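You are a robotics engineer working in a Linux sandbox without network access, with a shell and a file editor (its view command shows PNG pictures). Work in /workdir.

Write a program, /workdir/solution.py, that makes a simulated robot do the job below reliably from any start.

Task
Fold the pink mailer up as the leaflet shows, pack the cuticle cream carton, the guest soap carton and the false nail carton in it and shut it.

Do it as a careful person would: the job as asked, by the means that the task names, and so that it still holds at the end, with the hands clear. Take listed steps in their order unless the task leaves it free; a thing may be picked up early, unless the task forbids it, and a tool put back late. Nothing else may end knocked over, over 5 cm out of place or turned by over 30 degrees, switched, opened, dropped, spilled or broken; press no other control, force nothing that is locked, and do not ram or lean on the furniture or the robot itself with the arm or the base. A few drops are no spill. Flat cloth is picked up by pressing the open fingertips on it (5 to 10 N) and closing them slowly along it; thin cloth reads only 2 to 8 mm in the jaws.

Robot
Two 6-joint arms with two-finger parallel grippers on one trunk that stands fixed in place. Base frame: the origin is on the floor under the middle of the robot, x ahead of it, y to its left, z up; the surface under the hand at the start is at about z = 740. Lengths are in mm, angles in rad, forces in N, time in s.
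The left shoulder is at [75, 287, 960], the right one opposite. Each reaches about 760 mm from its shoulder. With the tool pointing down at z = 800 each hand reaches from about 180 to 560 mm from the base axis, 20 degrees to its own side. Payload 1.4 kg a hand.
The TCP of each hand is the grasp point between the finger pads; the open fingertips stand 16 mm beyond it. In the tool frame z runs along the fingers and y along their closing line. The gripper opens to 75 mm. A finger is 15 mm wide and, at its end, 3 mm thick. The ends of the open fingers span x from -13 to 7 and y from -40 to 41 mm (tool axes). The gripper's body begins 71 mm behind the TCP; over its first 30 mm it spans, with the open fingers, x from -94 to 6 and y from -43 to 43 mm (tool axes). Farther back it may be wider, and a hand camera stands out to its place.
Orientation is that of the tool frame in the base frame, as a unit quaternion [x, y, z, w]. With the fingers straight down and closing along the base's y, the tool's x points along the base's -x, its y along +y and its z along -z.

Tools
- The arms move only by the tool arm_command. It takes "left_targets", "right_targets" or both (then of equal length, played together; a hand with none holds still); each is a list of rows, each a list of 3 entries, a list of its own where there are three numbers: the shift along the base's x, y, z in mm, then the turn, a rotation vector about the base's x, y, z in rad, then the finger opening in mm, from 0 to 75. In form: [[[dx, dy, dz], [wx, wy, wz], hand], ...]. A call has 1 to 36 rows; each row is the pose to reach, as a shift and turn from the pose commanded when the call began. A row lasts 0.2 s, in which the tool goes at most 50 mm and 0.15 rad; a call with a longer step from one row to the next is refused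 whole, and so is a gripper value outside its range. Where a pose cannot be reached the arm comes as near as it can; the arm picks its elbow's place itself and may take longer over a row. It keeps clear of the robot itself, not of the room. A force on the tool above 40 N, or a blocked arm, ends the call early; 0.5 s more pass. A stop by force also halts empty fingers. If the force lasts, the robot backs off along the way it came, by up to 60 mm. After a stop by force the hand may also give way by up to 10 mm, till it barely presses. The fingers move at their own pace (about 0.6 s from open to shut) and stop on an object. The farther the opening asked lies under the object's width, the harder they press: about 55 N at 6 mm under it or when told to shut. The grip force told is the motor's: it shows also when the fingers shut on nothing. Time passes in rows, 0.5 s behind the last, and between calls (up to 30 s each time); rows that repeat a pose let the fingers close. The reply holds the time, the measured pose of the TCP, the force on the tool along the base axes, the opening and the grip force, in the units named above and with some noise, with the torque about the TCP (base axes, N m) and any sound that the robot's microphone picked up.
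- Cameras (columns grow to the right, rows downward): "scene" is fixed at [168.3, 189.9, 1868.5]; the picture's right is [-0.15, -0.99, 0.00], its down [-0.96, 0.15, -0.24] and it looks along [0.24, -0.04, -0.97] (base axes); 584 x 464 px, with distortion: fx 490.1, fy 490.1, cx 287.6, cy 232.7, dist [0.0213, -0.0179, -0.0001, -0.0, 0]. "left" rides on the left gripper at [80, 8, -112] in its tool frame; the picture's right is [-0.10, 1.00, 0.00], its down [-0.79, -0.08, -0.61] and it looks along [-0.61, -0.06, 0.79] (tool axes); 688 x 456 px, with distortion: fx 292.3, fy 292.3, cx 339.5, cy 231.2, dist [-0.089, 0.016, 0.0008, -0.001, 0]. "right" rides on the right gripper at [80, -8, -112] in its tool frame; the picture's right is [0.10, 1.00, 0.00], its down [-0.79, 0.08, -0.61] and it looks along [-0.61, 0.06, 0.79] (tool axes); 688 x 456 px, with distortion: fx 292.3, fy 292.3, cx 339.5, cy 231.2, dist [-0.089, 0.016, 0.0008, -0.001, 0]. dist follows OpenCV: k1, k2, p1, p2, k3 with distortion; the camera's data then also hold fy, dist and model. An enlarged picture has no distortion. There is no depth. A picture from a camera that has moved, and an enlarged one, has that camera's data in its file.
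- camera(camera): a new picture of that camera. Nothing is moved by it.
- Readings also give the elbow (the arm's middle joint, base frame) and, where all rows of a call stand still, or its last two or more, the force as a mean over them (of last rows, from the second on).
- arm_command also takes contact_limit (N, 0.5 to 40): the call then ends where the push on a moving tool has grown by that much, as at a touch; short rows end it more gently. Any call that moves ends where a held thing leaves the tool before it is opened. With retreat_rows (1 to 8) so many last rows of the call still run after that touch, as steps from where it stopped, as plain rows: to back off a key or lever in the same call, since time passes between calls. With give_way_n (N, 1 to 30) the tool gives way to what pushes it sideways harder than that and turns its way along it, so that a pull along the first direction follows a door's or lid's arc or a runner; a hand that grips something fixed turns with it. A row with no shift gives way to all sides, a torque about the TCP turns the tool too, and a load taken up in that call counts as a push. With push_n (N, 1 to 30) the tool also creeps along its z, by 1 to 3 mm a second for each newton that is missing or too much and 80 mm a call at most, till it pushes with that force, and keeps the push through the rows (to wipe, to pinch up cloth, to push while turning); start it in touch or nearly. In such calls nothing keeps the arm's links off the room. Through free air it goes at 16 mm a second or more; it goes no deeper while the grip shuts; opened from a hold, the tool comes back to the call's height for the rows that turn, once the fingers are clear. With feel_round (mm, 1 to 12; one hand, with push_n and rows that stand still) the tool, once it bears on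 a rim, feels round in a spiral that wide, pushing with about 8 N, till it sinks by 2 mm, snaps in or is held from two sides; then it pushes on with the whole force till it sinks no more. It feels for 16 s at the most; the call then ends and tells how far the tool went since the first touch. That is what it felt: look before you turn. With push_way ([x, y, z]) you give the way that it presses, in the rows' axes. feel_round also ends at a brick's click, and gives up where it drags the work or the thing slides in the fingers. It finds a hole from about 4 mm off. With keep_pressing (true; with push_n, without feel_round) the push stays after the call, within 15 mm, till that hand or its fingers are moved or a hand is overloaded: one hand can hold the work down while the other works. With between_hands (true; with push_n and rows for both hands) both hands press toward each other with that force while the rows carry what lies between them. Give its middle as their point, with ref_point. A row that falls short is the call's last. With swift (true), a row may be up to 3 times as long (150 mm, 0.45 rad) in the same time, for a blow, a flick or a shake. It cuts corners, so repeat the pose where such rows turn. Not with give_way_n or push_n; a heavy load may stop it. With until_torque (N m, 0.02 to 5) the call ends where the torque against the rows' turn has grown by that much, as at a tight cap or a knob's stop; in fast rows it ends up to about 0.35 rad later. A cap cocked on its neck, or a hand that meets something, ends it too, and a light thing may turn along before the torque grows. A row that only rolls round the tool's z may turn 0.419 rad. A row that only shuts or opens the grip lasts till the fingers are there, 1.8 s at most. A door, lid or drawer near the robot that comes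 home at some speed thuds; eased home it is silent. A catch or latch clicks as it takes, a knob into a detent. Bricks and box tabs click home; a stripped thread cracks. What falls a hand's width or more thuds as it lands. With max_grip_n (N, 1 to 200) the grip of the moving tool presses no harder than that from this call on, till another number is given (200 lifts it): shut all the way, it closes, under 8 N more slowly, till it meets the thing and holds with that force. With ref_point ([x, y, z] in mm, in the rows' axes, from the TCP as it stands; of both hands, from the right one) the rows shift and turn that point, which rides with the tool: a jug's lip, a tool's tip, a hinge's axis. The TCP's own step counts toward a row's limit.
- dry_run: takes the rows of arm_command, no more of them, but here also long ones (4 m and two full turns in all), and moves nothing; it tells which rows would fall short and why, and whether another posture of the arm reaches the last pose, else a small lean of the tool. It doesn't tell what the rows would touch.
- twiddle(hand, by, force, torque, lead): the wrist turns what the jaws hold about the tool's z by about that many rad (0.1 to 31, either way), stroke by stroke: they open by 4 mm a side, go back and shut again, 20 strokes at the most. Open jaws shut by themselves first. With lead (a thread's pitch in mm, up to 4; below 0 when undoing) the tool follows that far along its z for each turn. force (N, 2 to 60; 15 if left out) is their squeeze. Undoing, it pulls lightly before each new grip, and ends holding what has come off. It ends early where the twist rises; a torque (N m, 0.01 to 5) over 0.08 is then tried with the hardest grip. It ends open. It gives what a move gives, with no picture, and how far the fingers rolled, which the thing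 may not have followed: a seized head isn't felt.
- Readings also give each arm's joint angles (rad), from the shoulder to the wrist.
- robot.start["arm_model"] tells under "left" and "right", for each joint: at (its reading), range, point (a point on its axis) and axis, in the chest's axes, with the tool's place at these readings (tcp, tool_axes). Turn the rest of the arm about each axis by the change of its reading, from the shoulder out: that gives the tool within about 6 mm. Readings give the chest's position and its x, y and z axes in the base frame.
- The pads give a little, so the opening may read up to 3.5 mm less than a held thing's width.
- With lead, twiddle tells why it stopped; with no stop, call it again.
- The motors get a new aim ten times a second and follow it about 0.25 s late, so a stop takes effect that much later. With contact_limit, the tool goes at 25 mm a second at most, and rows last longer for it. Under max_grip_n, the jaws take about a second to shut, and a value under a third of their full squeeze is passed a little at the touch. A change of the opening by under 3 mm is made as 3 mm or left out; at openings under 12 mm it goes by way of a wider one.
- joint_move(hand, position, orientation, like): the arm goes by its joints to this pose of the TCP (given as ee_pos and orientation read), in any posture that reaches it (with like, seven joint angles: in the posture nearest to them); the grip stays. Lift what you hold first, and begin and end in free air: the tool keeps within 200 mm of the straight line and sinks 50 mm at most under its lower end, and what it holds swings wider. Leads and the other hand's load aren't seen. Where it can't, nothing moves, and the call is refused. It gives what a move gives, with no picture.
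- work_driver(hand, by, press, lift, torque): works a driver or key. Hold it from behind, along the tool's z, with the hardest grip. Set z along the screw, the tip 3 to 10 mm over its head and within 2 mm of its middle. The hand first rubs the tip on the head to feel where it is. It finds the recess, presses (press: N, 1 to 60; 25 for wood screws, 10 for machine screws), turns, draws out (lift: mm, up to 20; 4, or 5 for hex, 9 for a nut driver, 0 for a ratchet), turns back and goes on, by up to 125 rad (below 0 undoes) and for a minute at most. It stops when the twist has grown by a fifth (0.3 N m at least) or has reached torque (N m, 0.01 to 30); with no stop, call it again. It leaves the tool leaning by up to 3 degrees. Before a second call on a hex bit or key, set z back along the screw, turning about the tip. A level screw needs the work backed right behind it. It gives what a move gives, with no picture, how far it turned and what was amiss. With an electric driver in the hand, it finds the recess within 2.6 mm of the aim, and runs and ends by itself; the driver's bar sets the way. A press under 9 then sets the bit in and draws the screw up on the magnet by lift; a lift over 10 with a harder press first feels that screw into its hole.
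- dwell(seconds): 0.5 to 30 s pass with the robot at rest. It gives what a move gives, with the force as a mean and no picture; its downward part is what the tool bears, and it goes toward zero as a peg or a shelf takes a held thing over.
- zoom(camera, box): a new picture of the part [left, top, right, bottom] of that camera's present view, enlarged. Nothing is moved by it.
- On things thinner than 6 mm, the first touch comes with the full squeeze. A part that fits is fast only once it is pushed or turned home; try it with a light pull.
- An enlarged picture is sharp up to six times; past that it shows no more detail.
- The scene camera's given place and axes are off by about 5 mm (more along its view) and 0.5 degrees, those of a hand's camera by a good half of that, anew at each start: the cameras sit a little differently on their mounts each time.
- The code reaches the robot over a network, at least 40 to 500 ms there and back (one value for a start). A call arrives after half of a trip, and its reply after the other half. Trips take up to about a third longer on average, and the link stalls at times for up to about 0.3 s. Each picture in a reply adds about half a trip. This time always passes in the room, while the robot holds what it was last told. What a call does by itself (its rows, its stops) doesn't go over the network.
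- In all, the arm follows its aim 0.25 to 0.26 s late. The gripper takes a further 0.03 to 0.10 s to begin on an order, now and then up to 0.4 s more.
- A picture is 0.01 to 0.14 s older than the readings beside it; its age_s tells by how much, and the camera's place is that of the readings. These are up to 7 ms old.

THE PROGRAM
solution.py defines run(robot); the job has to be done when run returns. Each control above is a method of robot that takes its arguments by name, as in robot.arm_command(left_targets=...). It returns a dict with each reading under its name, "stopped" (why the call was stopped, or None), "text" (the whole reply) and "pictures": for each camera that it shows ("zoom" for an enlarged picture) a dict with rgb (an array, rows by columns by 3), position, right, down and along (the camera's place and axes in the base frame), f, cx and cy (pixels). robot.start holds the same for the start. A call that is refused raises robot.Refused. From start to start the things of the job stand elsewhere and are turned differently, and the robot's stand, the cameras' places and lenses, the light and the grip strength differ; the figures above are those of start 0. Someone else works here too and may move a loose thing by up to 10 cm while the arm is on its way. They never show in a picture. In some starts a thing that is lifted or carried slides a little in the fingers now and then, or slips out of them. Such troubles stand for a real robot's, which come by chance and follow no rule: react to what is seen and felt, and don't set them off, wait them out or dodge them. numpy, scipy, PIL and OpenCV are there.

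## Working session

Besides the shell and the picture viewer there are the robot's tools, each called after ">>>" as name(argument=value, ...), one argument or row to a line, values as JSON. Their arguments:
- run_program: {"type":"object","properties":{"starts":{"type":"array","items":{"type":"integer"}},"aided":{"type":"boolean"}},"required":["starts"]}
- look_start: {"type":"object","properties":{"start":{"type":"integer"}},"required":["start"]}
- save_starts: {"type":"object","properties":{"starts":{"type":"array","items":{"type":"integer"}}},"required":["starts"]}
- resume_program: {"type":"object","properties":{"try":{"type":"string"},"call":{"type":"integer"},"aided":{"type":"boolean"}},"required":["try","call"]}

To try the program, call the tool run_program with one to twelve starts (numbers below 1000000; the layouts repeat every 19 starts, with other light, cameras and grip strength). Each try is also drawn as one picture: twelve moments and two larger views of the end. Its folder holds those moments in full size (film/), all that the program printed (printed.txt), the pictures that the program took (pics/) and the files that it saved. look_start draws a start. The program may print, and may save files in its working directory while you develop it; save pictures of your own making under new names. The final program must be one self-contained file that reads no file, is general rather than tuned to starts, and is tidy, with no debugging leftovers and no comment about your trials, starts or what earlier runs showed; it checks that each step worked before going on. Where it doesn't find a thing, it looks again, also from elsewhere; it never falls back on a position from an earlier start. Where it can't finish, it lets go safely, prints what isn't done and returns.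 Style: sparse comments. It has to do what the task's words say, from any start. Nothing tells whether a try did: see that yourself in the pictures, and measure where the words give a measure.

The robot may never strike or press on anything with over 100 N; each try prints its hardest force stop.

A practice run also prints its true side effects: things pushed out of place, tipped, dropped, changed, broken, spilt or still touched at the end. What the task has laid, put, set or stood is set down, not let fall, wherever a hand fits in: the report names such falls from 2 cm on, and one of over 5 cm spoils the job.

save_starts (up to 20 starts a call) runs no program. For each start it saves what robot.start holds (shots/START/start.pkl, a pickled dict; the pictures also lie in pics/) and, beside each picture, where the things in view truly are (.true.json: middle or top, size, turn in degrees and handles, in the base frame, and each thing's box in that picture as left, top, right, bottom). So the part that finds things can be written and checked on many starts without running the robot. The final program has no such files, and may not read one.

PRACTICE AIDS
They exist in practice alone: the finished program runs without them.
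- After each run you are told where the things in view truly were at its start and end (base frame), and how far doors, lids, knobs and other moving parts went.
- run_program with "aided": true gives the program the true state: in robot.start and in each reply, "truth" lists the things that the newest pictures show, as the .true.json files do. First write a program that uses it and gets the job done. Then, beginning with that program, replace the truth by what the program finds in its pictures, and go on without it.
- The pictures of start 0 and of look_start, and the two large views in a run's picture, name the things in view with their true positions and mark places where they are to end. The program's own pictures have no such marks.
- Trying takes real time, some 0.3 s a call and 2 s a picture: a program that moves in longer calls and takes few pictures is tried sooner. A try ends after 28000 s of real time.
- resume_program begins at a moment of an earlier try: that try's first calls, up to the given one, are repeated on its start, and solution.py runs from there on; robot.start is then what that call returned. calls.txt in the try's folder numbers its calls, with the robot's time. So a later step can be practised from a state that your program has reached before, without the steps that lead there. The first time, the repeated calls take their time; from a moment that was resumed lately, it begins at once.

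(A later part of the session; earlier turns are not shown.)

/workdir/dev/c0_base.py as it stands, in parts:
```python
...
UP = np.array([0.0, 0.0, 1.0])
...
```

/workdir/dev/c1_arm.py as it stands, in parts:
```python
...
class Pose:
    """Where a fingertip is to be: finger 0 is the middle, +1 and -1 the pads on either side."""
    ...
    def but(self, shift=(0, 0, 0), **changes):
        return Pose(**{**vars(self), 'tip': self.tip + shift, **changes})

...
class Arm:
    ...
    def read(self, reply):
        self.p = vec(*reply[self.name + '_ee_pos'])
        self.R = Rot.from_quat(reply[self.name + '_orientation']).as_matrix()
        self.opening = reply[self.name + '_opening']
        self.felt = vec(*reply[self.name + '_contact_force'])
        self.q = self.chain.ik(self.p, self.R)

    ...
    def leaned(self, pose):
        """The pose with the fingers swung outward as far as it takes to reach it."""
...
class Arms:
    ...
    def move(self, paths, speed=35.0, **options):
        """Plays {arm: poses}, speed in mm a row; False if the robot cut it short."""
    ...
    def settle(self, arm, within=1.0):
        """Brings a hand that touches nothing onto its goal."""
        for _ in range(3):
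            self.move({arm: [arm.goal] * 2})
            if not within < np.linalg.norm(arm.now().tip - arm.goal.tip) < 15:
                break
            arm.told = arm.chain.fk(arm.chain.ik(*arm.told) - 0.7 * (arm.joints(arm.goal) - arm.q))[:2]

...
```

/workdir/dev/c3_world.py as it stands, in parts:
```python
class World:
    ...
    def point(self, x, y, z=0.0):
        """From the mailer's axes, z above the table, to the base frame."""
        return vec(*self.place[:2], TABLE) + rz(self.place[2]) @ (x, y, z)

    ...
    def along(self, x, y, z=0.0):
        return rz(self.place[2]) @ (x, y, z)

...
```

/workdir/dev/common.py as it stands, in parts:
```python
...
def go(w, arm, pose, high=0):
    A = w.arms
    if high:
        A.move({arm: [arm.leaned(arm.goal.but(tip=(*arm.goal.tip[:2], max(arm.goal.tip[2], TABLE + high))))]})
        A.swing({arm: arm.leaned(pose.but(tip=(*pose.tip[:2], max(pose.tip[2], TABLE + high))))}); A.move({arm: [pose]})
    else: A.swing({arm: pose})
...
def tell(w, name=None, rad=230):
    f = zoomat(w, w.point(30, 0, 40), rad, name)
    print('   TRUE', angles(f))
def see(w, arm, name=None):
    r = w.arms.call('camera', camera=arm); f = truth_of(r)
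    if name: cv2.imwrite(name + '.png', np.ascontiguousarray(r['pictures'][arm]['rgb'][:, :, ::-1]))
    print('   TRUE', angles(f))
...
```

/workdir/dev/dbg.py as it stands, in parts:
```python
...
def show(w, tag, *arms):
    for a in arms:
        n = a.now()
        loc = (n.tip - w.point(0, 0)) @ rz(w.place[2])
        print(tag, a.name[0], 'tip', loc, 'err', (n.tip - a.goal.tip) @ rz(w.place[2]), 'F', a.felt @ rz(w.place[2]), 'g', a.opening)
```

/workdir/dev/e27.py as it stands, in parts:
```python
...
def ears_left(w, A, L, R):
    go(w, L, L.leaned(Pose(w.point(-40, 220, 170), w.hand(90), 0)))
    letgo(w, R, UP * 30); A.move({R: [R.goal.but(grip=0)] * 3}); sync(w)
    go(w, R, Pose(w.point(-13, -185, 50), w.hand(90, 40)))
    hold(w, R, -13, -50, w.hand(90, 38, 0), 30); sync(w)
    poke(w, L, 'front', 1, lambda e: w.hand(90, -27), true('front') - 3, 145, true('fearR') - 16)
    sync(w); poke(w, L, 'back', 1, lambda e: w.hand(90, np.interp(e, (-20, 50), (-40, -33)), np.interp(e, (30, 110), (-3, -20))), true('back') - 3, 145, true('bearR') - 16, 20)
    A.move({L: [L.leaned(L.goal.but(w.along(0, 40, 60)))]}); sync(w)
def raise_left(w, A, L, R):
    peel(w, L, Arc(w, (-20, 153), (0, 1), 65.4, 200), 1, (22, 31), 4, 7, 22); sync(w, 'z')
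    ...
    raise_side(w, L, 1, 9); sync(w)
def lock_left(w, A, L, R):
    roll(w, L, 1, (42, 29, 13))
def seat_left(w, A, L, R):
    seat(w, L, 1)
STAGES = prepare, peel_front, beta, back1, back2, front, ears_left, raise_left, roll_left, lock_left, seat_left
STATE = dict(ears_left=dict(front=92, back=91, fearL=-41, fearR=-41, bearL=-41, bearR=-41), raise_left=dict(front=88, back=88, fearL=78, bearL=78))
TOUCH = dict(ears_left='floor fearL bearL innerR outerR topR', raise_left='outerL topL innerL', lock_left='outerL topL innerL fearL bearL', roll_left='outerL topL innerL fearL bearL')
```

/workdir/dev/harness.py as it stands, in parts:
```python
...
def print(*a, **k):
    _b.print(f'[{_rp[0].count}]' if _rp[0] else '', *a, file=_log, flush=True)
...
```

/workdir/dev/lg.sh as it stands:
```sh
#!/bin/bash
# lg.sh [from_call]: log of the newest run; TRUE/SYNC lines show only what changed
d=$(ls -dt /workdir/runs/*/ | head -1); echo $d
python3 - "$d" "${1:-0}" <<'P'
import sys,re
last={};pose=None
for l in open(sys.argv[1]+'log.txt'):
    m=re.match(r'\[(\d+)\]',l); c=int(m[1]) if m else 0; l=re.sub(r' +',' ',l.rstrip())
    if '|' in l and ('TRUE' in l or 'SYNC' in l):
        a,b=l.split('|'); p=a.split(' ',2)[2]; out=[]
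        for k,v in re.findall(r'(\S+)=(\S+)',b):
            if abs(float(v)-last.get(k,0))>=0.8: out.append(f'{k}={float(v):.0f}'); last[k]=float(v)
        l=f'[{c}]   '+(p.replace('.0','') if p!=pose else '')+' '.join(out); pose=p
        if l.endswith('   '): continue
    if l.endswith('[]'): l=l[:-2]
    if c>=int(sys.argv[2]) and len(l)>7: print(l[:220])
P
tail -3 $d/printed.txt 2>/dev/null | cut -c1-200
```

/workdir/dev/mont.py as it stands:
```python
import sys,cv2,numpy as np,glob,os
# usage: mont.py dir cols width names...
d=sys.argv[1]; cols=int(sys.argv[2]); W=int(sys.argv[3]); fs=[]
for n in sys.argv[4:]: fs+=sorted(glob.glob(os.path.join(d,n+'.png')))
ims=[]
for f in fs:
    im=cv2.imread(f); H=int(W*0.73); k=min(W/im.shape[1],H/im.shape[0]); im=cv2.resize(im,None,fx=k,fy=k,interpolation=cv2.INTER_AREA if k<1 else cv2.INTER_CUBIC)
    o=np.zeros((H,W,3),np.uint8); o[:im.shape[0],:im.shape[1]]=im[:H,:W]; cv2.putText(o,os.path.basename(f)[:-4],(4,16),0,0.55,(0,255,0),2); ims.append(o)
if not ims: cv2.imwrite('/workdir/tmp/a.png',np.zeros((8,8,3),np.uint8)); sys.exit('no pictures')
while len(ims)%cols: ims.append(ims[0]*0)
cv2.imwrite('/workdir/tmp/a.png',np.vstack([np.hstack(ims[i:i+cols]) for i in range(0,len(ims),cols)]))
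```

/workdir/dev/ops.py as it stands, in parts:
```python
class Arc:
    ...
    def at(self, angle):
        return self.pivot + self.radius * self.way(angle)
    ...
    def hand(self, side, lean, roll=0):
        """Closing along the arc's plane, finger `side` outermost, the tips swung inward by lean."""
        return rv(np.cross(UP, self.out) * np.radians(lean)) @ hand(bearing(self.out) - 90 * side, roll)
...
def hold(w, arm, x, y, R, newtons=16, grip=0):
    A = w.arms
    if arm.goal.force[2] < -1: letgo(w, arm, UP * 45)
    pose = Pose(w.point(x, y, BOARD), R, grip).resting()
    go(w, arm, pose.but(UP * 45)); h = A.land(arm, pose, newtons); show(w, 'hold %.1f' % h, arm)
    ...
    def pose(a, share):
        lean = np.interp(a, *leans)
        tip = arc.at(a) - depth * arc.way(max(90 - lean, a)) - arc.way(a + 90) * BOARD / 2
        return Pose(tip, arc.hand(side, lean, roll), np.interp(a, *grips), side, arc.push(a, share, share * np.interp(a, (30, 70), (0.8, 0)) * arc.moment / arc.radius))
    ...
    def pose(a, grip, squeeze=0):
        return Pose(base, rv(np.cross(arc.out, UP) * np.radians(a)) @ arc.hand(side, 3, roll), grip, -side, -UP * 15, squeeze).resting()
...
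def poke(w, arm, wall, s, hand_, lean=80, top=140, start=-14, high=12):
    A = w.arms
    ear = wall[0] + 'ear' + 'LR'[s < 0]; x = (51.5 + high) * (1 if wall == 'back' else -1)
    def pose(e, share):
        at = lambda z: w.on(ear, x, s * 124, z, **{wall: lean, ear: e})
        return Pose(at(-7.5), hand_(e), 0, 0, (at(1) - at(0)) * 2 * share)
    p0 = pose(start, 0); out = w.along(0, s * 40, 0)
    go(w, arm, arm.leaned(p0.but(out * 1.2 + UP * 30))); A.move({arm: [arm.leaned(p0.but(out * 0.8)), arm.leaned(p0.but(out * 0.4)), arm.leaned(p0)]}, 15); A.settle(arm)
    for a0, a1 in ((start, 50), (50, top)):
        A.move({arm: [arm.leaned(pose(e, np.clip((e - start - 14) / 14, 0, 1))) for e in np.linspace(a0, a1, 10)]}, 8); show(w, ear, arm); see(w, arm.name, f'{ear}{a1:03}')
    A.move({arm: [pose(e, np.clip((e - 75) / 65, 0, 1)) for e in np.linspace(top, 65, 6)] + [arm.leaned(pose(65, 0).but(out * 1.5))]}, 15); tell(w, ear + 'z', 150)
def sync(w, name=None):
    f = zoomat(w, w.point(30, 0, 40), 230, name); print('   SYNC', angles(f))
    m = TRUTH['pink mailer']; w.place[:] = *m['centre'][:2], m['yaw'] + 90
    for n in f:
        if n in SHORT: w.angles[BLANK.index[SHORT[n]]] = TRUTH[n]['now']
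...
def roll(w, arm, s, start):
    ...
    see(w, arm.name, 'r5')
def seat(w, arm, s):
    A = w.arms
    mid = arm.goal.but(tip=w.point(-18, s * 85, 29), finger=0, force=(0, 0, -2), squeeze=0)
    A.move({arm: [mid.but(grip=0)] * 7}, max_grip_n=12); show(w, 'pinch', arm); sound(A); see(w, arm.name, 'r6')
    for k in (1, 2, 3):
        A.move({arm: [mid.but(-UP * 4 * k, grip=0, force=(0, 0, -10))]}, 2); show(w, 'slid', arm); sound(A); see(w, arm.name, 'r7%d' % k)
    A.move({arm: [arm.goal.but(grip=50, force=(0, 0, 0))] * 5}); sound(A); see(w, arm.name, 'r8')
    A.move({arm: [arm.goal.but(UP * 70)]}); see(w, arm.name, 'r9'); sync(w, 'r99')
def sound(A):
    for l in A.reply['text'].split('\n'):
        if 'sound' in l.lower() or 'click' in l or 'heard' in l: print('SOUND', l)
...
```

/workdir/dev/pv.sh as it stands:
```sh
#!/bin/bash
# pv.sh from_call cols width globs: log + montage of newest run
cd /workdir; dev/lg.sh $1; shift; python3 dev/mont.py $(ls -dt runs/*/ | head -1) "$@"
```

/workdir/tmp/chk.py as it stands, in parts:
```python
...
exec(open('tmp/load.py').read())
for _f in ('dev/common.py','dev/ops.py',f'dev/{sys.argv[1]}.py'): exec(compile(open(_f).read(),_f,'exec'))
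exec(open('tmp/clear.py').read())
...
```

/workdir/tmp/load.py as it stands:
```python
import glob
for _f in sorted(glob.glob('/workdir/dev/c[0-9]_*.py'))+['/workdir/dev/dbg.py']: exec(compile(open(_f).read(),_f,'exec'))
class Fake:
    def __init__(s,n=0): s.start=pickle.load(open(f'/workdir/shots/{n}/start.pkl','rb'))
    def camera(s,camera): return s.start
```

View /workdir/tmp/a.png

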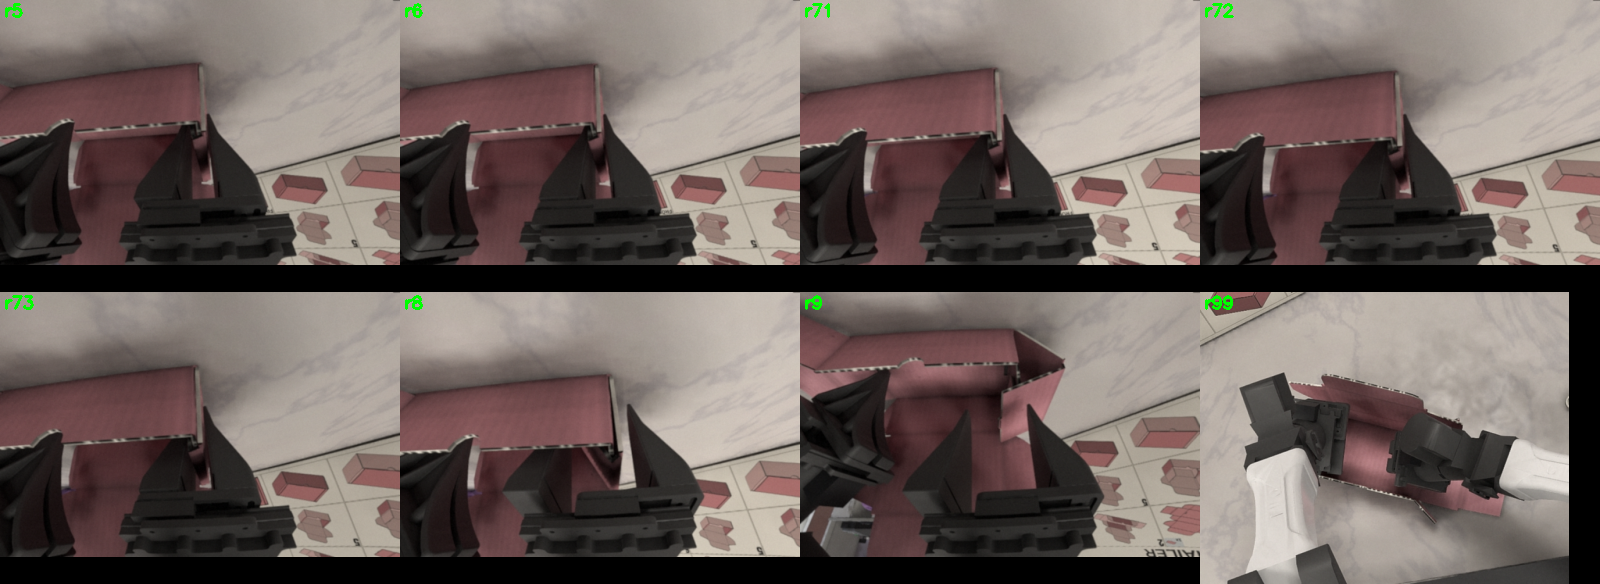

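```bash
cd /workdir && python3 - <<'E'
import pickle,json,cv2,numpy as np
ck=pickle.load(open('runs/065_start0/end.ck','rb'))
for k in ('left front ear','left outer wall','left wall top','left inner wall','front wall','pink mailer'):
    print(k, ck['truth'].get(k))
ims=[]
for r,n,b in (('065','r73',(270,90,410,260)),('064','r3',(270,130,410,300)),('064','r4',(280,110,420,280)),('065','r8',(290,120,430,290))):
    im=cv2.imread(f'runs/{r}_start0/{n}.png')[b[1]:b[3],b[0]:b[2]]
    ims.append(cv2.resize(np.clip(im*1.6,0,255).astype('uint8'),None,fx=2.8,fy=2.8,interpolation=cv2.INTER_CUBIC))
cv2.imwrite('tmp/a.png',np.hstack(ims))
E
```

```text
left front ear {'name': 'pink mailer left front ear', 'centre': [375.0, 367.0, 774.0], 'handles': [[392.0, 362.0, 772.0]], 'moves': 'turns', 'axis': [0.11, -0.05, -0.99], 'pivot': [353.0, 372.0, 774.0], 'now': 80.7, 'shut_open': [90.0, 0.0]}
left outer wall {'name': 'pink mailer left outer wall', 'centre': [413.0, 372.0, 766.0], 'moves': 'turns', 'axis': [0.92, -0.39, 0.0], 'pivot': [405.0, 353.0, 741.0], 'now': 50.9, 'shut_open': [90.0, 0.0]}
left wall top {'name': 'pink mailer left wall top', 'centre': [421.0, 390.0, 794.0], 'moves': 'turns', 'axis': [0.92, -0.39, 0.0], 'pivot': [421.0, 390.0, 790.0], 'now': 38.7, 'shut_open': [90.0, 0.0]}
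left inner wall {'name': 'pink mailer left inner wall', 'centre': [410.0, 364.0, 810.0], 'handles': [[402.0, 345.0, 820.0]], 'moves': 'turns', 'axis': [0.92, -0.39, 0.0], 'pivot': [421.0, 390.0, 797.0], 'now': 65.7, 'shut_open': [90.0, 0.0]}
front wall {'name': 'pink mailer front wall', 'centre': [320.0, 294.0, 772.0], 'moves': 'turns', 'axis': [0.39, 0.92, 0.0], 'pivot': [323.0, 292.0, 741.0], 'now': 83.1, 'shut_open': [90.0, 0.0]}
pink mailer {'name': 'pink mailer', 'centre': [371.0, 272.0, 741.0], 'size': [176.0, 103.0, 3.0], 'yaw': -113.0, 'tilt': 0, 'foot_top_z': [740.0, 743.0]}
```

View /workdir/tmp/a.png

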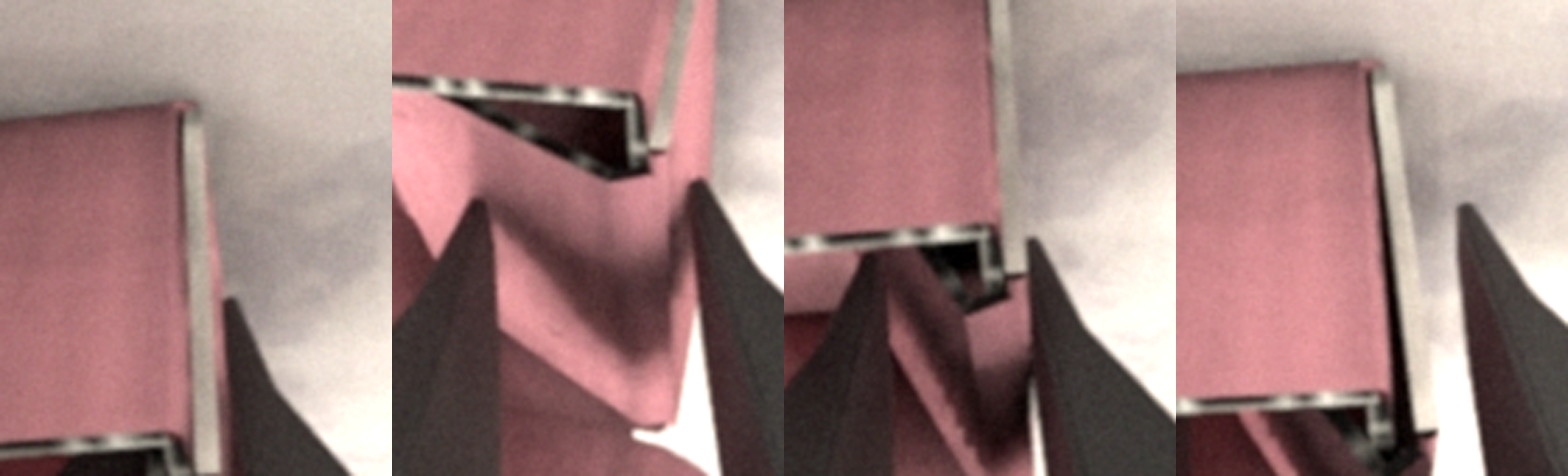

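```bash
cd /workdir && python3 - <<'E'
s=open('dev/ops.py').read()
a=s.index("def seat(w, arm, s):"); b=s.index("def sound(A):")
s=s[:a]+'''def seat(w, arm, s):
    A = w.arms
    mid = arm.goal.but(tip=w.point(-18, s * 85, 29), finger=0, force=(0, 0, -2), squeeze=0)
    for k, n in ((1, 22), (2, 35), (3, 55)):
        A.move({arm: [arm.goal.but(tip=mid.tip - UP * 4 * (k - 1), grip=0, finger=0, force=(0, 0, -2))] * 7}, max_grip_n=n); show(w, 'pinch', arm); sound(A)
        A.move({arm: [mid.but(-UP * 4 * k, grip=0, force=(0, 0, -min(n * 0.8, 28)))]}, 2); show(w, 'slid', arm); sound(A); see(w, arm.name, 'r7%d' % k)
    A.move({arm: [arm.goal.but(grip=30, force=(0, 0, 0))] * 5}); sound(A); see(w, arm.name, 'r8')
'''+s[b:]
open('dev/ops.py','w').write(s)
E
dev/mk.sh e27 065 seat_left
```

```text
065_start0 356
```

>>> resume_program(
  try="065_start0",
  call=356,
  aided=true,
)

```text
start 0: the program ran to its end; ended at 568 s after 11 calls; force stops 3, the hardest at 45 N; side effects: gift left side is still touched; gift left inner is still touched; picture: runs/066_start0/film.png
truly, at the start (base frame, mm): pink mailer middle [381.0, 204.0, 741.0], turned -89.0 degrees; cuticle cream carton middle [433.0, -132.0, 753.0], turned 134.0 degrees; pink mailer top [385.0, 204.0, 743.0], turned -89.0 degrees; guest soap carton middle [389.0, -173.0, 752.0], turned 134.0 degrees; false nail carton middle [344.0, -216.0, 752.0], turned 134.0 degrees; gift tray middle [389.0, -173.0, 746.0], turned 134.0 degrees; pink mailer right front ear middle [301.0, 95.0, 741.0], turned to -0.0 degrees (shut 90.0, open 0.0); pink mailer right inner wall middle [384.0, 15.0, 741.0], turned to -0.0 degrees (shut 90.0, open 0.0); pink mailer front wall middle [299.0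, 202.0, 741.0], turned to 0.0 degrees (shut 90.0, open 0.0); pink mailer right outer wall middle [383.0, 84.0, 741.0], turned to -0.0 degrees (shut 90.0, open 0.0); pink mailer right wall top middle [383.0, 49.0, 741.0], turned to -0.0 degrees (shut 90.0, open 0.0); pink mailer right back ear middle [464.0, 97.0, 741.0], turned to 0.0 degrees (shut 90.0, open 0.0); pink mailer left front ear middle [298.0, 310.0, 741.0], turned to -0.0 degrees (shut 90.0, open 0.0); pink mailer back wall middle [464.0, 205.0, 741.0], turned to -0.0 degrees (shut 90.0, open 0.0); pink mailer left outer wall middle [379.0, 324.0, 741.0], turned to -0.0 degrees (shut 90.0, open 0.0); pink mailer left wall top middle [379.0, 358.0, 741.0], turned to -0.0 degrees (shut 90.0, open 0.0)
truly, at the end (base frame, mm): pink mailer middle [364.0, 267.0, 742.0], turned -109.0 degrees; cuticle cream carton middle [433.0, -132.0, 753.0], turned 134.0 degrees; pink mailer top [367.0, 266.0, 743.0], turned -109.0 degrees; guest soap carton middle [389.0, -173.0, 752.0], turned 134.0 degrees; false nail carton middle [344.0, -216.0, 752.0], turned 134.0 degrees; pink mailer left front ear middle [359.0, 359.0, 775.0], turned to 89.1 degrees (shut 90.0, open 0.0); pink mailer left inner wall middle [386.0, 334.0, 781.0], turned to 96.3 degrees (shut 90.0, open 0.0); pink mailer left outer wall middle [392.0, 352.0, 773.0], turned to 88.4 degrees (shut 90.0, open 0.0); pink mailer left wall top middle [391.0, 350.0, 807.0], turned to 59.1 degrees (shut 90.0, open 0.0); pink mailer right outer wall middle [325.0, 154.0, 742.0], turned to 0.1 degrees (shut 90.0, open 0.0); pink mailer left back ear middle [423.0, 337.0, 775.0], turned to 89.1 degrees (shut 90.0, open 0.0); pink mailer right front ear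 middle [264.0, 193.0, 769.0], turned to -40.5 degrees (shut 90.0, open 0.0); pink mailer front wall middle [310.0, 285.0, 773.0], turned to 81.3 degrees (shut 90.0, open 0.0); pink mailer right back ear middle [399.0, 148.0, 769.0], turned to -42.5 degrees (shut 90.0, open 0.0); pink mailer right wall top middle [314.0, 121.0, 742.0], turned to -0.2 degrees (shut 90.0, open 0.0); pink mailer back wall middle [417.0, 249.0, 773.0], turned to 81.3 degrees (shut 90.0, open 0.0)
truly, parts that move: pink mailer right front ear turns from 90 (shut) to 0 (open) degrees: -0 at the start, -40.5 to -0 on the way, -40.5 at the end; pink mailer right inner wall turns from 90 (shut) to 0 (open) degrees: -0 at the start, -0 to 0.2 on the way, 0.2 at the end; pink mailer front wall turns from 90 (shut) to 0 (open) degrees: 0 at the start, 0 to 81.5 on the way, 81.3 at the end; pink mailer right outer wall turns from 90 (shut) to 0 (open) degrees: -0 at the start, -0 to 0.1 on the way, 0.1 at the end; pink mailer right wall top turns from 90 (shut) to 0 (open) degrees: -0 at the start, -0.2 to -0 on the way, -0.2 at the end; pink mailer right back ear turns from 90 (shut) to 0 (open) degrees: 0 at the start, -42.6 to 0 on the way, -42.5 at the end; pink mailer left front ear turns from 90 (shut) to 0 (open) degrees: -0 at the start, -0 to 90 on the way, 89.1 at the end; pink mailer back wall turns from 90 (shut) to 0 (open) degrees: -0 at the start, -0 to 81.3 on the way, 81.3 at the end
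```

```bash
cd /workdir && dev/lg.sh 342
```

```text
/workdir/runs/066_start0/
[356] == seat_left
[357] pinch l tip [-17.5 82.6 29.8] err [ 0.5 -2.4 0.8] F [-4. -2.9 6.9] g 8.7
[358] slid l tip [-19.9 81.1 25.4] err [-1.9 -3.9 0.4] F [-7.4 -3.3 37. ] g 8.7
[359]   [361, 259, 742] yaw -17 tilt 0 back=81 front=81 bearL=90 fearL=90 innerL=112 outerL=90 topL=68 bearR=-42 fearR=-40
[360] pinch l tip [-15.8 82.1 28.3] err [ 2.2 -2.9 3.3] F [-6.9 -2.4 25.3] g 8.7
[361] CUT stopped in row 7 (left hand): the force on the tool passed its limit at 42 N (the readings are from after the stop); the commanded pose is now the measured one 
[361] slid l tip [-15.8 82.3 28.4] err [-3.8 -1.9 -3.5] F [-4.3 -0.8 20.4] g 8.7
[362]   [362, 260, 742] yaw -17 tilt 0 innerL=110 topL=70
[363] CUT stopped in row 4 (left hand): the force on the tool passed its limit at 42 N (the readings are from after the stop); the commanded pose is now the measured one 
[363] pinch l tip [-15. 82.4 27.9] err [-0.3 -0.1 -0.3] F [-5.6 -3.3 21.4] g 8.7
[364] CUT stopped in row 6 (left hand): the force on the tool passed its limit at 45 N (the readings are from after the stop); the commanded pose is now the measured one 
[364] slid l tip [-15.6 82. 26.9] err [-3.8 -2. -3.5] F [-4.5 -0.9 18.2] g 8.7
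[365]   innerL=108 topL=72
[367]   [363, 267, 742] yaw -19 tilt 0 innerL=96 outerL=88 topL=59
```

```bash
cd /workdir && python3 - <<'E'
s=open('dev/ops.py').read()
a=s.index("def seat(w, arm, s):"); b=s.index("def sound(A):")
s=s[:a]+'''def seat(w, arm, s):
    A = w.arms
    mid = arm.goal.but(tip=w.point(-18, s * 85, 29), finger=0, force=(0, 0, -2), squeeze=0)
    A.move({arm: [mid.but(grip=0)] * 7}, max_grip_n=12); show(w, 'pinch', arm); sound(A); see(w, arm.name, 'r6')
    for k in (1, 2):
        A.move({arm: [mid.but(-UP * 5 * k, grip=0, force=(0, 0, -10))]}, 2); show(w, 'slid', arm); sound(A); see(w, arm.name, 'r7%d' % k)
    A.move({arm: [arm.goal.but(grip=40, force=(0, 0, 0))] * 5}); sound(A); see(w, arm.name, 'r8')
def nudge(w, arm, s):
    A = w.arms
    p = Pose(w.point(-85, s * 50, 52), w.hand(90 * s, -15), 0)
    go(w, arm, arm.leaned(p.but(w.along(0, s * 100, 90)))); go(w, arm, arm.leaned(p.but(UP * 40))); A.move({arm: [p]}); A.move({arm: [p.but(w.along(31, 0), force=w.along(2.5, 0))] * 2}, 6); see(w, arm.name, 'n0')
    A.move({arm: [p]}, 8); A.move({arm: [arm.leaned(p.but(w.along(0, s * 130, 90)))]})
    p = Pose(w.point(98, s * 108, 105), w.hand(0, 15, -s * 40), 0)
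    go(w, arm, arm.leaned(p.but(w.along(0, s * 70, 40)))); A.move({arm: [arm.leaned(p)]}); see(w, arm.name, 'n1')
    A.move({arm: [arm.leaned(p.but(w.along(-48, 0), force=w.along(-1, 0)))] * 2}, 6); see(w, arm.name, 'n2')
    A.move({arm: [arm.leaned(p.but(w.along(-15, 0))), arm.leaned(p.but(w.along(-15, s * 70, 40)))]}, 8); tell(w, 'n3')
'''+s[b:]
open('dev/ops.py','w').write(s)
s=open('dev/e27.py').read()
s=s.replace("    roll(w, L, 1, (42, 29, 13))","    nudge(w, L, 1)\ndef lock2(w, A, L, R):\n    roll(w, L, 1, (42, 29, 13))").replace("lock_left, seat_left\n","lock_left, lock2, seat_left\n")
s=s.replace("STATE = dict(","STATE = dict(lock_left=dict(outerL=43,topL=29,innerL=13), ")
open('dev/e27.py','w').write(s)
E
python3 tmp/chk.py e27 '(362,263,-17)' ears_left; dev/mk.sh e27 063 lock_left
```

```text
== ears_left
  near: r/rail/wingR 4 at [ -9 -91  53]; r/rail/flap 4 at [ -9 -91  53]; r/rail/lid 5 at [-10 -78  53]; l/finger/front 0 at [-24  57  16]; l/cam/wingL 2 at [ 86 107  18]; l/rail/wingL 5 at [25 57 24]
== raise_left
land 0
  near: l/finger/fearL 0 at [-20 149   6]; l/finger/bearL 4 at [-20 149   6]
== roll_left
land 0
  near: 
== lock_left
  near: l/finger/front -1 at [-54  50  52]; l/finger/wingL -1 at [ 61 108 105]
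== lock2
  near: l/finger/innerL -1 at [-18 112  88]; l/finger/topL -1 at [-18 112  88]; l/finger/outerL 2 at [-18 112  88]; l/finger/fearL -1 at [-18  65  35]; l/rail/innerL 5 at [-18  54  63]
== seat_left
  near: l/finger/fearL -1 at [-18  85  24]; l/rail/innerL 3 at [-18  85  19]; l/finger/outerL -1 at [-18  85  19]; l/finger/innerL 4 at [-18  85  19]
063_start0 342
```

>>> resume_program(
  try="063_start0",
  call=342,
  aided=true,
)

```text
start 0: the program ran to its end; ended at 588 s after 36 calls; force stops 1, the hardest at 46 N; side effects: gift is still touched; gift left inner is still touched; gift left dust is still touched; picture: runs/067_start0/film.png
truly, at the start (base frame, mm): pink mailer middle [381.0, 204.0, 741.0], turned -89.0 degrees; cuticle cream carton middle [433.0, -132.0, 753.0], turned 134.0 degrees; pink mailer top [385.0, 204.0, 743.0], turned -89.0 degrees; guest soap carton middle [389.0, -173.0, 752.0], turned 134.0 degrees; false nail carton middle [344.0, -216.0, 752.0], turned 134.0 degrees; gift tray middle [389.0, -173.0, 746.0], turned 134.0 degrees; pink mailer right front ear middle [301.0, 95.0, 741.0], turned to -0.0 degrees (shut 90.0, open 0.0); pink mailer right inner wall middle [384.0, 15.0, 741.0], turned to -0.0 degrees (shut 90.0, open 0.0); pink mailer front wall middle [299.0, 202.0, 741.0], turned to 0.0 degrees (shut 90.0, open 0.0); pink mailer right outer wall middle [383.0, 84.0, 741.0], turned to -0.0 degrees (shut 90.0, open 0.0); pink mailer right wall top middle [383.0, 49.0, 741.0], turned to -0.0 degrees (shut 90.0, open 0.0); pink mailer right back ear middle [464.0, 97.0, 741.0], turned to 0.0 degrees (shut 90.0, open 0.0); pink mailer left front ear middle [298.0, 310.0, 741.0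], turned to -0.0 degrees (shut 90.0, open 0.0); pink mailer back wall middle [464.0, 205.0, 741.0], turned to -0.0 degrees (shut 90.0, open 0.0); pink mailer left outer wall middle [379.0, 324.0, 741.0], turned to -0.0 degrees (shut 90.0, open 0.0); pink mailer left wall top middle [379.0, 358.0, 741.0], turned to -0.0 degrees (shut 90.0, open 0.0)
truly, at the end (base frame, mm): pink mailer middle [372.0, 259.0, 742.0], turned -114.0 degrees; cuticle cream carton middle [433.0, -132.0, 753.0], turned 134.0 degrees; pink mailer top [376.0, 257.0, 743.0], turned -114.0 degrees; guest soap carton middle [389.0, -173.0, 752.0], turned 134.0 degrees; false nail carton middle [344.0, -216.0, 752.0], turned 134.0 degrees; pink mailer left front ear middle [377.0, 350.0, 773.0], turned to 89.2 degrees (shut 90.0, open 0.0); pink mailer left inner wall middle [400.0, 323.0, 781.0], turned to 95.8 degrees (shut 90.0, open 0.0); pink mailer left outer wall middle [408.0, 341.0, 773.0], turned to 88.6 degrees (shut 90.0, open 0.0); pink mailer left wall top middle [407.0, 339.0, 806.0], turned to 59.1 degrees (shut 90.0, open 0.0); pink mailer right outer wall middle [324.0, 149.0, 743.0], turned to 0.0 degrees (shut 90.0, open 0.0); pink mailer left back ear middle [439.0, 323.0, 775.0], turned to 89.1 degrees (shut 90.0, open 0.0); pink mailer right front ear middle [268.0, 193.0, 771.0], turned to -40.5 degrees (shut 90.0, open 0.0); pink mailer front wall middle [323.0, 281.0, 773.0], turned to 85.1 degrees (shut 90.0, open 0.0); pink mailer right back ear middle [398.0, 137.0, 769.0], turned to -41.2 degrees (shut 90.0, open 0.0); pink mailer right wall top middle [310.0, 117.0, 743.0], turned to -0.2 degrees (shut 90.0, open 0.0); pink mailer back wall middle [425.0, 236.0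, 773.0], turned to 78.4 degrees (shut 90.0, open 0.0)
truly, parts that move: pink mailer right front ear turns from 90 (shut) to 0 (open) degrees: -0 at the start, -40.5 to -0 on the way, -40.5 at the end; pink mailer right inner wall turns from 90 (shut) to 0 (open) degrees: -0 at the start, -0 to 0.2 on the way, 0.2 at the end; pink mailer front wall turns from 90 (shut) to 0 (open) degrees: 0 at the start, 0 to 86.7 on the way, 85.1 at the end; pink mailer right outer wall turns from 90 (shut) to 0 (open) degrees: -0 at the start, -0 to -0 on the way, 0 at the end; pink mailer right wall top turns from 90 (shut) to 0 (open) degrees: -0 at the start, -0.2 to -0 on the way, -0.2 at the end; pink mailer right back ear turns from 90 (shut) to 0 (open) degrees: 0 at the start, -42.6 to 0 on the way, -41.2 at the end; pink mailer left front ear turns from 90 (shut) to 0 (open) degrees: -0 at the start, -0 to 91.1 on the way, 89.2 at the end; pink mailer back wall turns from 90 (shut) to 0 (open) degrees: -0 at the start, -0 to 92.7 on the way, 78.4 at the end
```

```bash
cd /workdir && dev/pv.sh 342 4 400 'n?' 'r[0-9]*'
```

```text
/workdir/runs/067_start0/
[342] == lock_left
[347]   [367, 258, 741] yaw -21 tilt 0 back=81 front=86 bearL=75 fearL=81 innerL=14 outerL=41 topL=32 bearR=-42 fearR=-40
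[352]   [367, 258, 741] yaw -22 tilt 0 back=83 bearL=77 wingL=3
[354]   back=93 bearL=88 wingL=23
[357]   wingL=9 lid=2 wingR=1
[357] == lock2
[364] roll l tip [-17. 68.3 89.8] err [1. 3.1 2. ] F [-0.4 7.7 -0.7] g 44.5
[365] roll l tip [-16.9 53.5 74.4] err [ 1.1 -1.4 2.6] F [2.2 4.1 0.9] g 41.4
[366] roll l tip [-17.3 54.5 56.7] err [ 0.7 -1.8 3.8] F [0.4 1. 2.6] g 35.0
[367] roll l tip [-16.4 62. 38.6] err [ 1.6 -2.5 3.7] F [1.8 4.4 3.4] g 25.8
[368] CUT stopped in row 2 (left hand): the held thing left the tool; the commanded pose is now the measured one 
[369] roll l tip [-12.7 72.7 34.3] err [ 5.3 -2.9 3.5] F [-10.3 6. 20. ] g 14.8
[370]   [368, 258, 741] yaw -22 tilt 0 back=80 front=85 bearL=90 fearL=90 innerL=102 outerL=90 topL=68
[370] == seat_left
[371] pinch l tip [-11.9 83.9 32.2] err [ 6.1 -1.1 3.2] F [-11.1 -1.1 19.2] g 10.3
[372]   [369, 258, 741] yaw -22 tilt 0 innerL=113 topL=67
[373] slid l tip [-12.4 85. 28.6] err [5.6 0. 4.6] F [-9.8 -3.1 36.1] g 9.1
[374]   bearR=-41
[375] CUT stopped in row 3 (left hand): the force on the tool passed its limit at 46 N (the readings are from after the stop); the commanded pose is now the measured one 
[375] slid l tip [-9.9 85.1 32.1] err [-1.4 -0.7 -1.3] F [-9.1 -1.2 20.5] g 9.1
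[376]   [370, 258, 741] yaw -22 tilt 0 
[378]   [372, 259, 742] yaw -24 tilt 0 back=78 bearL=89 innerL=96 outerL=89 topL=59
```

```bash
cd /workdir && python3 - <<'E'
s=open('dev/ops.py').read()
s=s.replace("A.move({arm: [p.but(w.along(31, 0), force=w.along(2.5, 0))] * 2}, 6)","A.settle(arm); A.move({arm: [p.but(w.along(28, 0), force=w.along(1.5, 0))] * 2}, 6)")
s=s.replace("p.but(w.along(-48, 0), force=w.along(-1, 0))","p.but(w.along(-42, 0), force=w.along(-0.7, 0))")
s=s.replace("(at(1) - at(0)) * 2 * share","(at(1) - at(0)) * 2.6 * share")
s=s.replace("A.move({arm: [pose(e, np.clip((e - 75) / 65, 0, 1)) for e in np.linspace(top, 65, 6)] + [arm.leaned(pose(65, 0).but(out * 1.5))]}, 15)","A.move({arm: [pose(e, np.clip((e - 90) / 80, 0, 1)) for e in np.linspace(top, 70, 8)] + [arm.leaned(pose(70, 0).but(out * 1.5))]}, 10)")
open('dev/ops.py','w').write(s)
s=open('dev/e27.py').read()
a=s.index("    hold(w, R, -13, -50"); b=s.index("def raise_left")
s=s[:a]+'''    hold(w, R, -13, -45, w.hand(90, 38, 0), 34); sync(w)
def ears2(w, A, L, R):
    poke(w, L, 'back', 1, lambda e: w.hand(90, np.interp(e, (-20, 50, 160), (-40, -33, -25)), np.interp(e, (30, 110, 160), (-3, -20, -32))), 86, 168, -58, 20)
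    poke(w, L, 'front', 1, lambda e: w.hand(90, -27, np.interp(e, (100, 160), (0, 15))), 88, 168, -57, 16)
    A.move({L: [L.leaned(L.goal.but(w.along(0, 40, 60)))]}); sync(w)
def upright(w, A, L, R):
    nudge(w, L, 1); sync(w)
'''+s[b:]
s=s.replace("def lock_left(w, A, L, R):\n    nudge(w, L, 1)\n","").replace("ears_left, raise_left, roll_left, lock_left, lock2","ears_left, ears2, upright, raise_left, roll_left, lock2")
s=s.replace("STATE = dict(lock_left=dict(outerL=43,topL=29,innerL=13), ","STATE = dict(ears2=dict(front=88,back=88), ").replace("TOUCH = dict(","TOUCH = dict(ears2='fearL bearL', ")
open('dev/e27.py','w').write(s)
E
python3 tmp/chk.py e27 '(362,263,-17)' ears_left | head -12; dev/mk.sh e27 059 ears_left
```

```text
== ears_left
  near: r/rail/wingR 4 at [ -8 -93  53]; r/rail/flap 3 at [ -8 -87  53]; r/rail/lid 5 at [ -9 -74  53]
== ears2
  near: l/cam/wingL 3 at [90 99 19]; l/rail/fearL -1 at [37 48 22]; l/rail/front -1 at [37 48 22]; l/cam/HAND 5 at [37 48 22]; l/rail/wingL 3 at [-22  59  18]
== upright
  near: l/finger/front -1 at [-57  50  52]; l/finger/fearL 5 at [-66  50  52]; l/finger/wingL -1 at [ 67 108 105]
== raise_left
land 0
  near: l/finger/fearL 0 at [-20 149   6]; l/finger/bearL 4 at [-20 149   6]
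== roll_left
land 0
  near: 
059_start0 252
```

```bash
cd /workdir && sed -i 's/(-40, -33, -25)), np.interp(e, (30, 110, 160), (-3, -20, -32))), 86, 168, -58, 20)/(-40, -33, -17)), np.interp(e, (30, 110, 160), (-3, -19, -27))), 86, 168, -58, 25)/; s/w.hand(90, -27, np.interp(e, (100, 160), (0, 15))), 88, 168, -57, 16)/w.hand(90, -30, np.interp(e, (120, 165), (0, 13))), 88, 168, -57, 16)/' dev/e27.py && python3 tmp/chk.py e27 '(362,263,-17)' ears_left | head -4; dev/mk.sh e27 059 ears_left
```

```text
== ears_left
  near: r/rail/wingR 4 at [ -8 -93  53]; r/rail/flap 3 at [ -8 -87  53]; r/rail/lid 5 at [ -9 -74  53]
== ears2
  near: l/cam/HAND -5 at [38 48 27]; l/finger/front 4 at [-37  48  18]
059_start0 252
```

```bash
cd /workdir && sed -i 's/hold(w, R, -13, -45, w.hand(90, 38, 0), 34)/hold(w, R, -15, -54, w.hand(90, 39, 0), 34)/' dev/e27.py && dev/mk.sh e27 059 ears_left
```

```text
059_start0 252
```

>>> resume_program(
  try="059_start0",
  call=252,
  aided=true,
)

```text
start 0: the program ran to its end; ended at 581 s after 119 calls; force stops 0; side effects: gift is still touched; picture: runs/068_start0/film.png
truly, at the start (base frame, mm): pink mailer middle [381.0, 204.0, 741.0], turned -89.0 degrees; cuticle cream carton middle [433.0, -132.0, 753.0], turned 134.0 degrees; pink mailer top [385.0, 204.0, 743.0], turned -89.0 degrees; guest soap carton middle [389.0, -173.0, 752.0], turned 134.0 degrees; false nail carton middle [344.0, -216.0, 752.0], turned 134.0 degrees; gift tray middle [389.0, -173.0, 746.0], turned 134.0 degrees; pink mailer right front ear middle [301.0, 95.0, 741.0], turned to -0.0 degrees (shut 90.0, open 0.0); pink mailer right inner wall middle [384.0, 15.0, 741.0], turned to -0.0 degrees (shut 90.0, open 0.0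); pink mailer front wall middle [299.0, 202.0, 741.0], turned to 0.0 degrees (shut 90.0, open 0.0); pink mailer right outer wall middle [383.0, 84.0, 741.0], turned to -0.0 degrees (shut 90.0, open 0.0); pink mailer right wall top middle [383.0, 49.0, 741.0], turned to -0.0 degrees (shut 90.0, open 0.0); pink mailer right back ear middle [464.0, 97.0, 741.0], turned to 0.0 degrees (shut 90.0, open 0.0); pink mailer left front ear middle [298.0, 310.0, 741.0], turned to -0.0 degrees (shut 90.0, open 0.0); pink mailer back wall middle [464.0, 205.0, 741.0], turned to -0.0 degrees (shut 90.0, open 0.0); pink mailer left outer wall middle [379.0, 324.0, 741.0], turned to -0.0 degrees (shut 90.0, open 0.0); pink mailer left wall top middle [379.0, 358.0, 741.0], turned to -0.0 degrees (shut 90.0, open 0.0)
truly, at the end (base frame, mm): pink mailer middle [357.0, 262.0, 741.0], turned -104.0 degrees; cuticle cream carton middle [433.0, -132.0, 753.0], turned 134.0 degrees; pink mailer top [361.0, 261.0, 743.0], turned -104.0 degrees; guest soap carton middle [389.0, -173.0, 752.0], turned 134.0 degrees; false nail carton middle [344.0, -216.0, 752.0], turned 134.0 degrees; pink mailer left front ear middle [350.0, 351.0, 771.0], turned to 91.0 degrees (shut 90.0, open 0.0); pink mailer left outer wall middle [387.0, 378.0, 742.0], turned to 0.0 degrees (shut 90.0, open 0.0); pink mailer right outer wall middle [327.0, 146.0, 742.0], turned to 0.2 degrees (shut 90.0, open 0.0); pink mailer right front ear middle [268.0, 179.0, 772.0], turned to -40.5 degrees (shut 90.0, open 0.0); pink mailer left back ear middle [422.0, 350.0, 774.0], turned to 42.5 degrees (shut 90.0, open 0.0); pink mailer front wall middle [308.0, 274.0, 773.0], turned to 90.9 degrees (shut 90.0, open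 0.0); pink mailer left wall top middle [395.0, 412.0, 742.0], turned to 3.1 degrees (shut 90.0, open 0.0); pink mailer right wall top middle [319.0, 112.0, 742.0], turned to -0.2 degrees (shut 90.0, open 0.0); pink mailer right back ear middle [401.0, 146.0, 769.0], turned to -42.5 degrees (shut 90.0, open 0.0); pink mailer back wall middle [412.0, 248.0, 773.0], turned to 80.7 degrees (shut 90.0, open 0.0); pink mailer left inner wall middle [403.0, 444.0, 750.0], turned to 12.1 degrees (shut 90.0, open 0.0)
truly, parts that move: pink mailer right front ear turns from 90 (shut) to 0 (open) degrees: -0 at the start, -40.5 to -0 on the way, -40.5 at the end; pink mailer right inner wall turns from 90 (shut) to 0 (open) degrees: -0 at the start, -0 to 0.3 on the way, 0.2 at the end; pink mailer front wall turns from 90 (shut) to 0 (open) degrees: 0 at the start, 0 to 95.3 on the way, 90.9 at the end; pink mailer right outer wall turns from 90 (shut) to 0 (open) degrees: -0 at the start, -0 to 0.3 on the way, 0.2 at the end; pink mailer right wall top turns from 90 (shut) to 0 (open) degrees: -0 at the start, -0.3 to -0 on the way, -0.2 at the end; pink mailer right back ear turns from 90 (shut) to 0 (open) degrees: 0 at the start, -42.6 to 0 on the way, -42.5 at the end; pink mailer left front ear turns from 90 (shut) to 0 (open) degrees: -0 at the start, -42.6 to 172 on the way, 91 at the end; pink mailer back wall turns from 90 (shut) to 0 (open) degrees: -0 at the start, -0 to 96.3 on the way, 80.7 at the end
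```

```bash
cd /workdir && dev/pv.sh 252 4 400 'n?' 'r[0-9]*'
```

```text
/workdir/runs/068_start0/
[252] == ears_left
[257]   [361, 260, 742] yaw -17 tilt 0 back=91 fearL=-40 wingL=1 bearR=-43 fearR=-40 wingR=1
[272] hold -1.2 r tip [-17.5 -55.3 -2.3] err [-3.4 -5.1 -7.7] F [-1.2 0.1 26.5] g 0.0
[273]   [362, 263, 741] yaw -17 tilt 0 front=95
[273] == ears2
[279] bearL l tip [ 25.2 118.3 25. ] err [-3.1 2.4 -3.1] F [7.1 7.2 0.5] g 0.0
[280]   [358, 263, 742] yaw -15 tilt 0 back=96 bearL=26
[281] bearL l tip [29.3 45.5 27.2] err [-8.5 -2.9 -0.2] F [ 2.1 3.4 -2.2] g 0.0
[282]   [357, 263, 741] yaw -15 tilt 0 back=84 bearL=47
[284]   bearL=40
[288] fearL l tip [-37.5 112.6 16.6] err [-10.5 -3.2 -1.7] F [-2.2 0.3 1.4] g 0.0
[289]   front=94 fearL=45
[290] fearL l tip [-53.3 47. 14.7] err [-16.6 -1.4 -3.3] F [-2.1 -0.5 0.6] g 0.0
[291]   [357, 262, 741] yaw -15 tilt 0 front=84 fearL=172
[293]   fearL=92
[295] == upright
[303]   front=93
[310]   back=94 wingL=2 lid=1
[312]   wingL=1
[313] == raise_left
[319] land 2.5575222242707696
[319] landed l tip [-24. 152.1 5.7] err [-3.3 2.9 -1.9] F [ 0. -5.1 12.1] g 74.5
[320] shut l tip [-24.3 153.9 4.8] err [-3.6 4.8 -2.8] F [ 1.1 2.4 10.6] g 64.2
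[321] peeled l tip [-23.7 151.4 2.7] err [-3. 2.2 -5.7] F [-3.4 -0.7 27.6] g 63.5
[322]   [357, 262, 742] yaw -15 tilt 0 innerL=18 topL=5
[324] shut l tip [-24.7 154.2 4.3] err [-4. 5.1 -3.3] F [ 1.2 0.6 16. ] g 62.3
[325] peeled l tip [-24. 152.4 2.8] err [-3.3 3.2 -5.9] F [-0.1 4.2 9.5] g 57.8
[326]   [357, 262, 741] yaw -15 tilt 0 innerL=34 topL=2
[329]   innerL=10 topL=-2
[330] == roll_left
[338] land 2.1434373283379955
[343] in l tip [-19.7 209.3 5.4] err [-1.7 -4.9 -1.4] F [-1.5 3.2 -1.2] g 49.8
[344] raised l tip [-19.6 68.5 117.3] err [-1.6 -5.2 -0.5] F [ 1.6 4.2 -0.5] g 17.9
[345]   back=81 bearL=42
[346] over l tip [-21.3 35.2 65.2] err [-3.3 0. -4. ] F [-1.3 -0. 1.9] g 14.8
[350]   innerL=12 topL=3
[351] == lock2
[358] roll l tip [-21.4 62.8 89.2] err [-3.4 -2.4 1.4] F [ 0.7 3.1 -2.8] g 44.8
[359] roll l tip [-20.4 51.7 71.1] err [-2.4 -3.3 -0.7] F [ 1.6 2.2 -1.3] g 42.2
[360] roll l tip [-23.7 49.3 52.9] err [-5.7 -7. 0. ] F [ 1.5 3.1 -1.5] g 36.1
[361] roll l tip [-22.3 52.1 34.4] err [ -4.3 -12.4 -0.5] F [ 1.4 1. -0.4] g 26.2
[362] roll l tip [-20.1 60.5 32. ] err [ -2.1 -15.1 1.2] F [-2.1 0.3 1.6] g 15.6
[363]   front=91 fearL=118
[363] == seat_left
[364] pinch l tip [-19.2 84.1 29.1] err [-1.2 -0.9 0.1] F [ 0.4 -1.8 2.2] g 2.7
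[365]   [357, 262, 741] yaw -14 tilt 0 fearL=91
[366] slid l tip [-16.4 83.6 27. ] err [ 1.6 -1.4 3. ] F [-2.2 -0.5 18.6] g 3.0
[367]   front=93
[368] slid l tip [-16.5 84.9 21.3] err [ 1.5 -0.1 2.3] F [-2.6 -1.7 19. ] g 3.0
[371]   front=91
```

```bash
cd /workdir && ls runs/068_start0/*.png | xargs -n1 basename | tr '\n' ' '; python3 dev/mont.py runs/068_start0/ 3 520 'bearL*' 'fearL*'
```

```text
bearL050.png bearL168.png bearLz.png fearL050.png fearL168.png fearLz.png film.png n0.png n1.png n2.png n3.png p1.png p2.png p3.png peel22.png peel31.png r0.png r5.png r6.png r71.png r72.png r8.png z.png 
```

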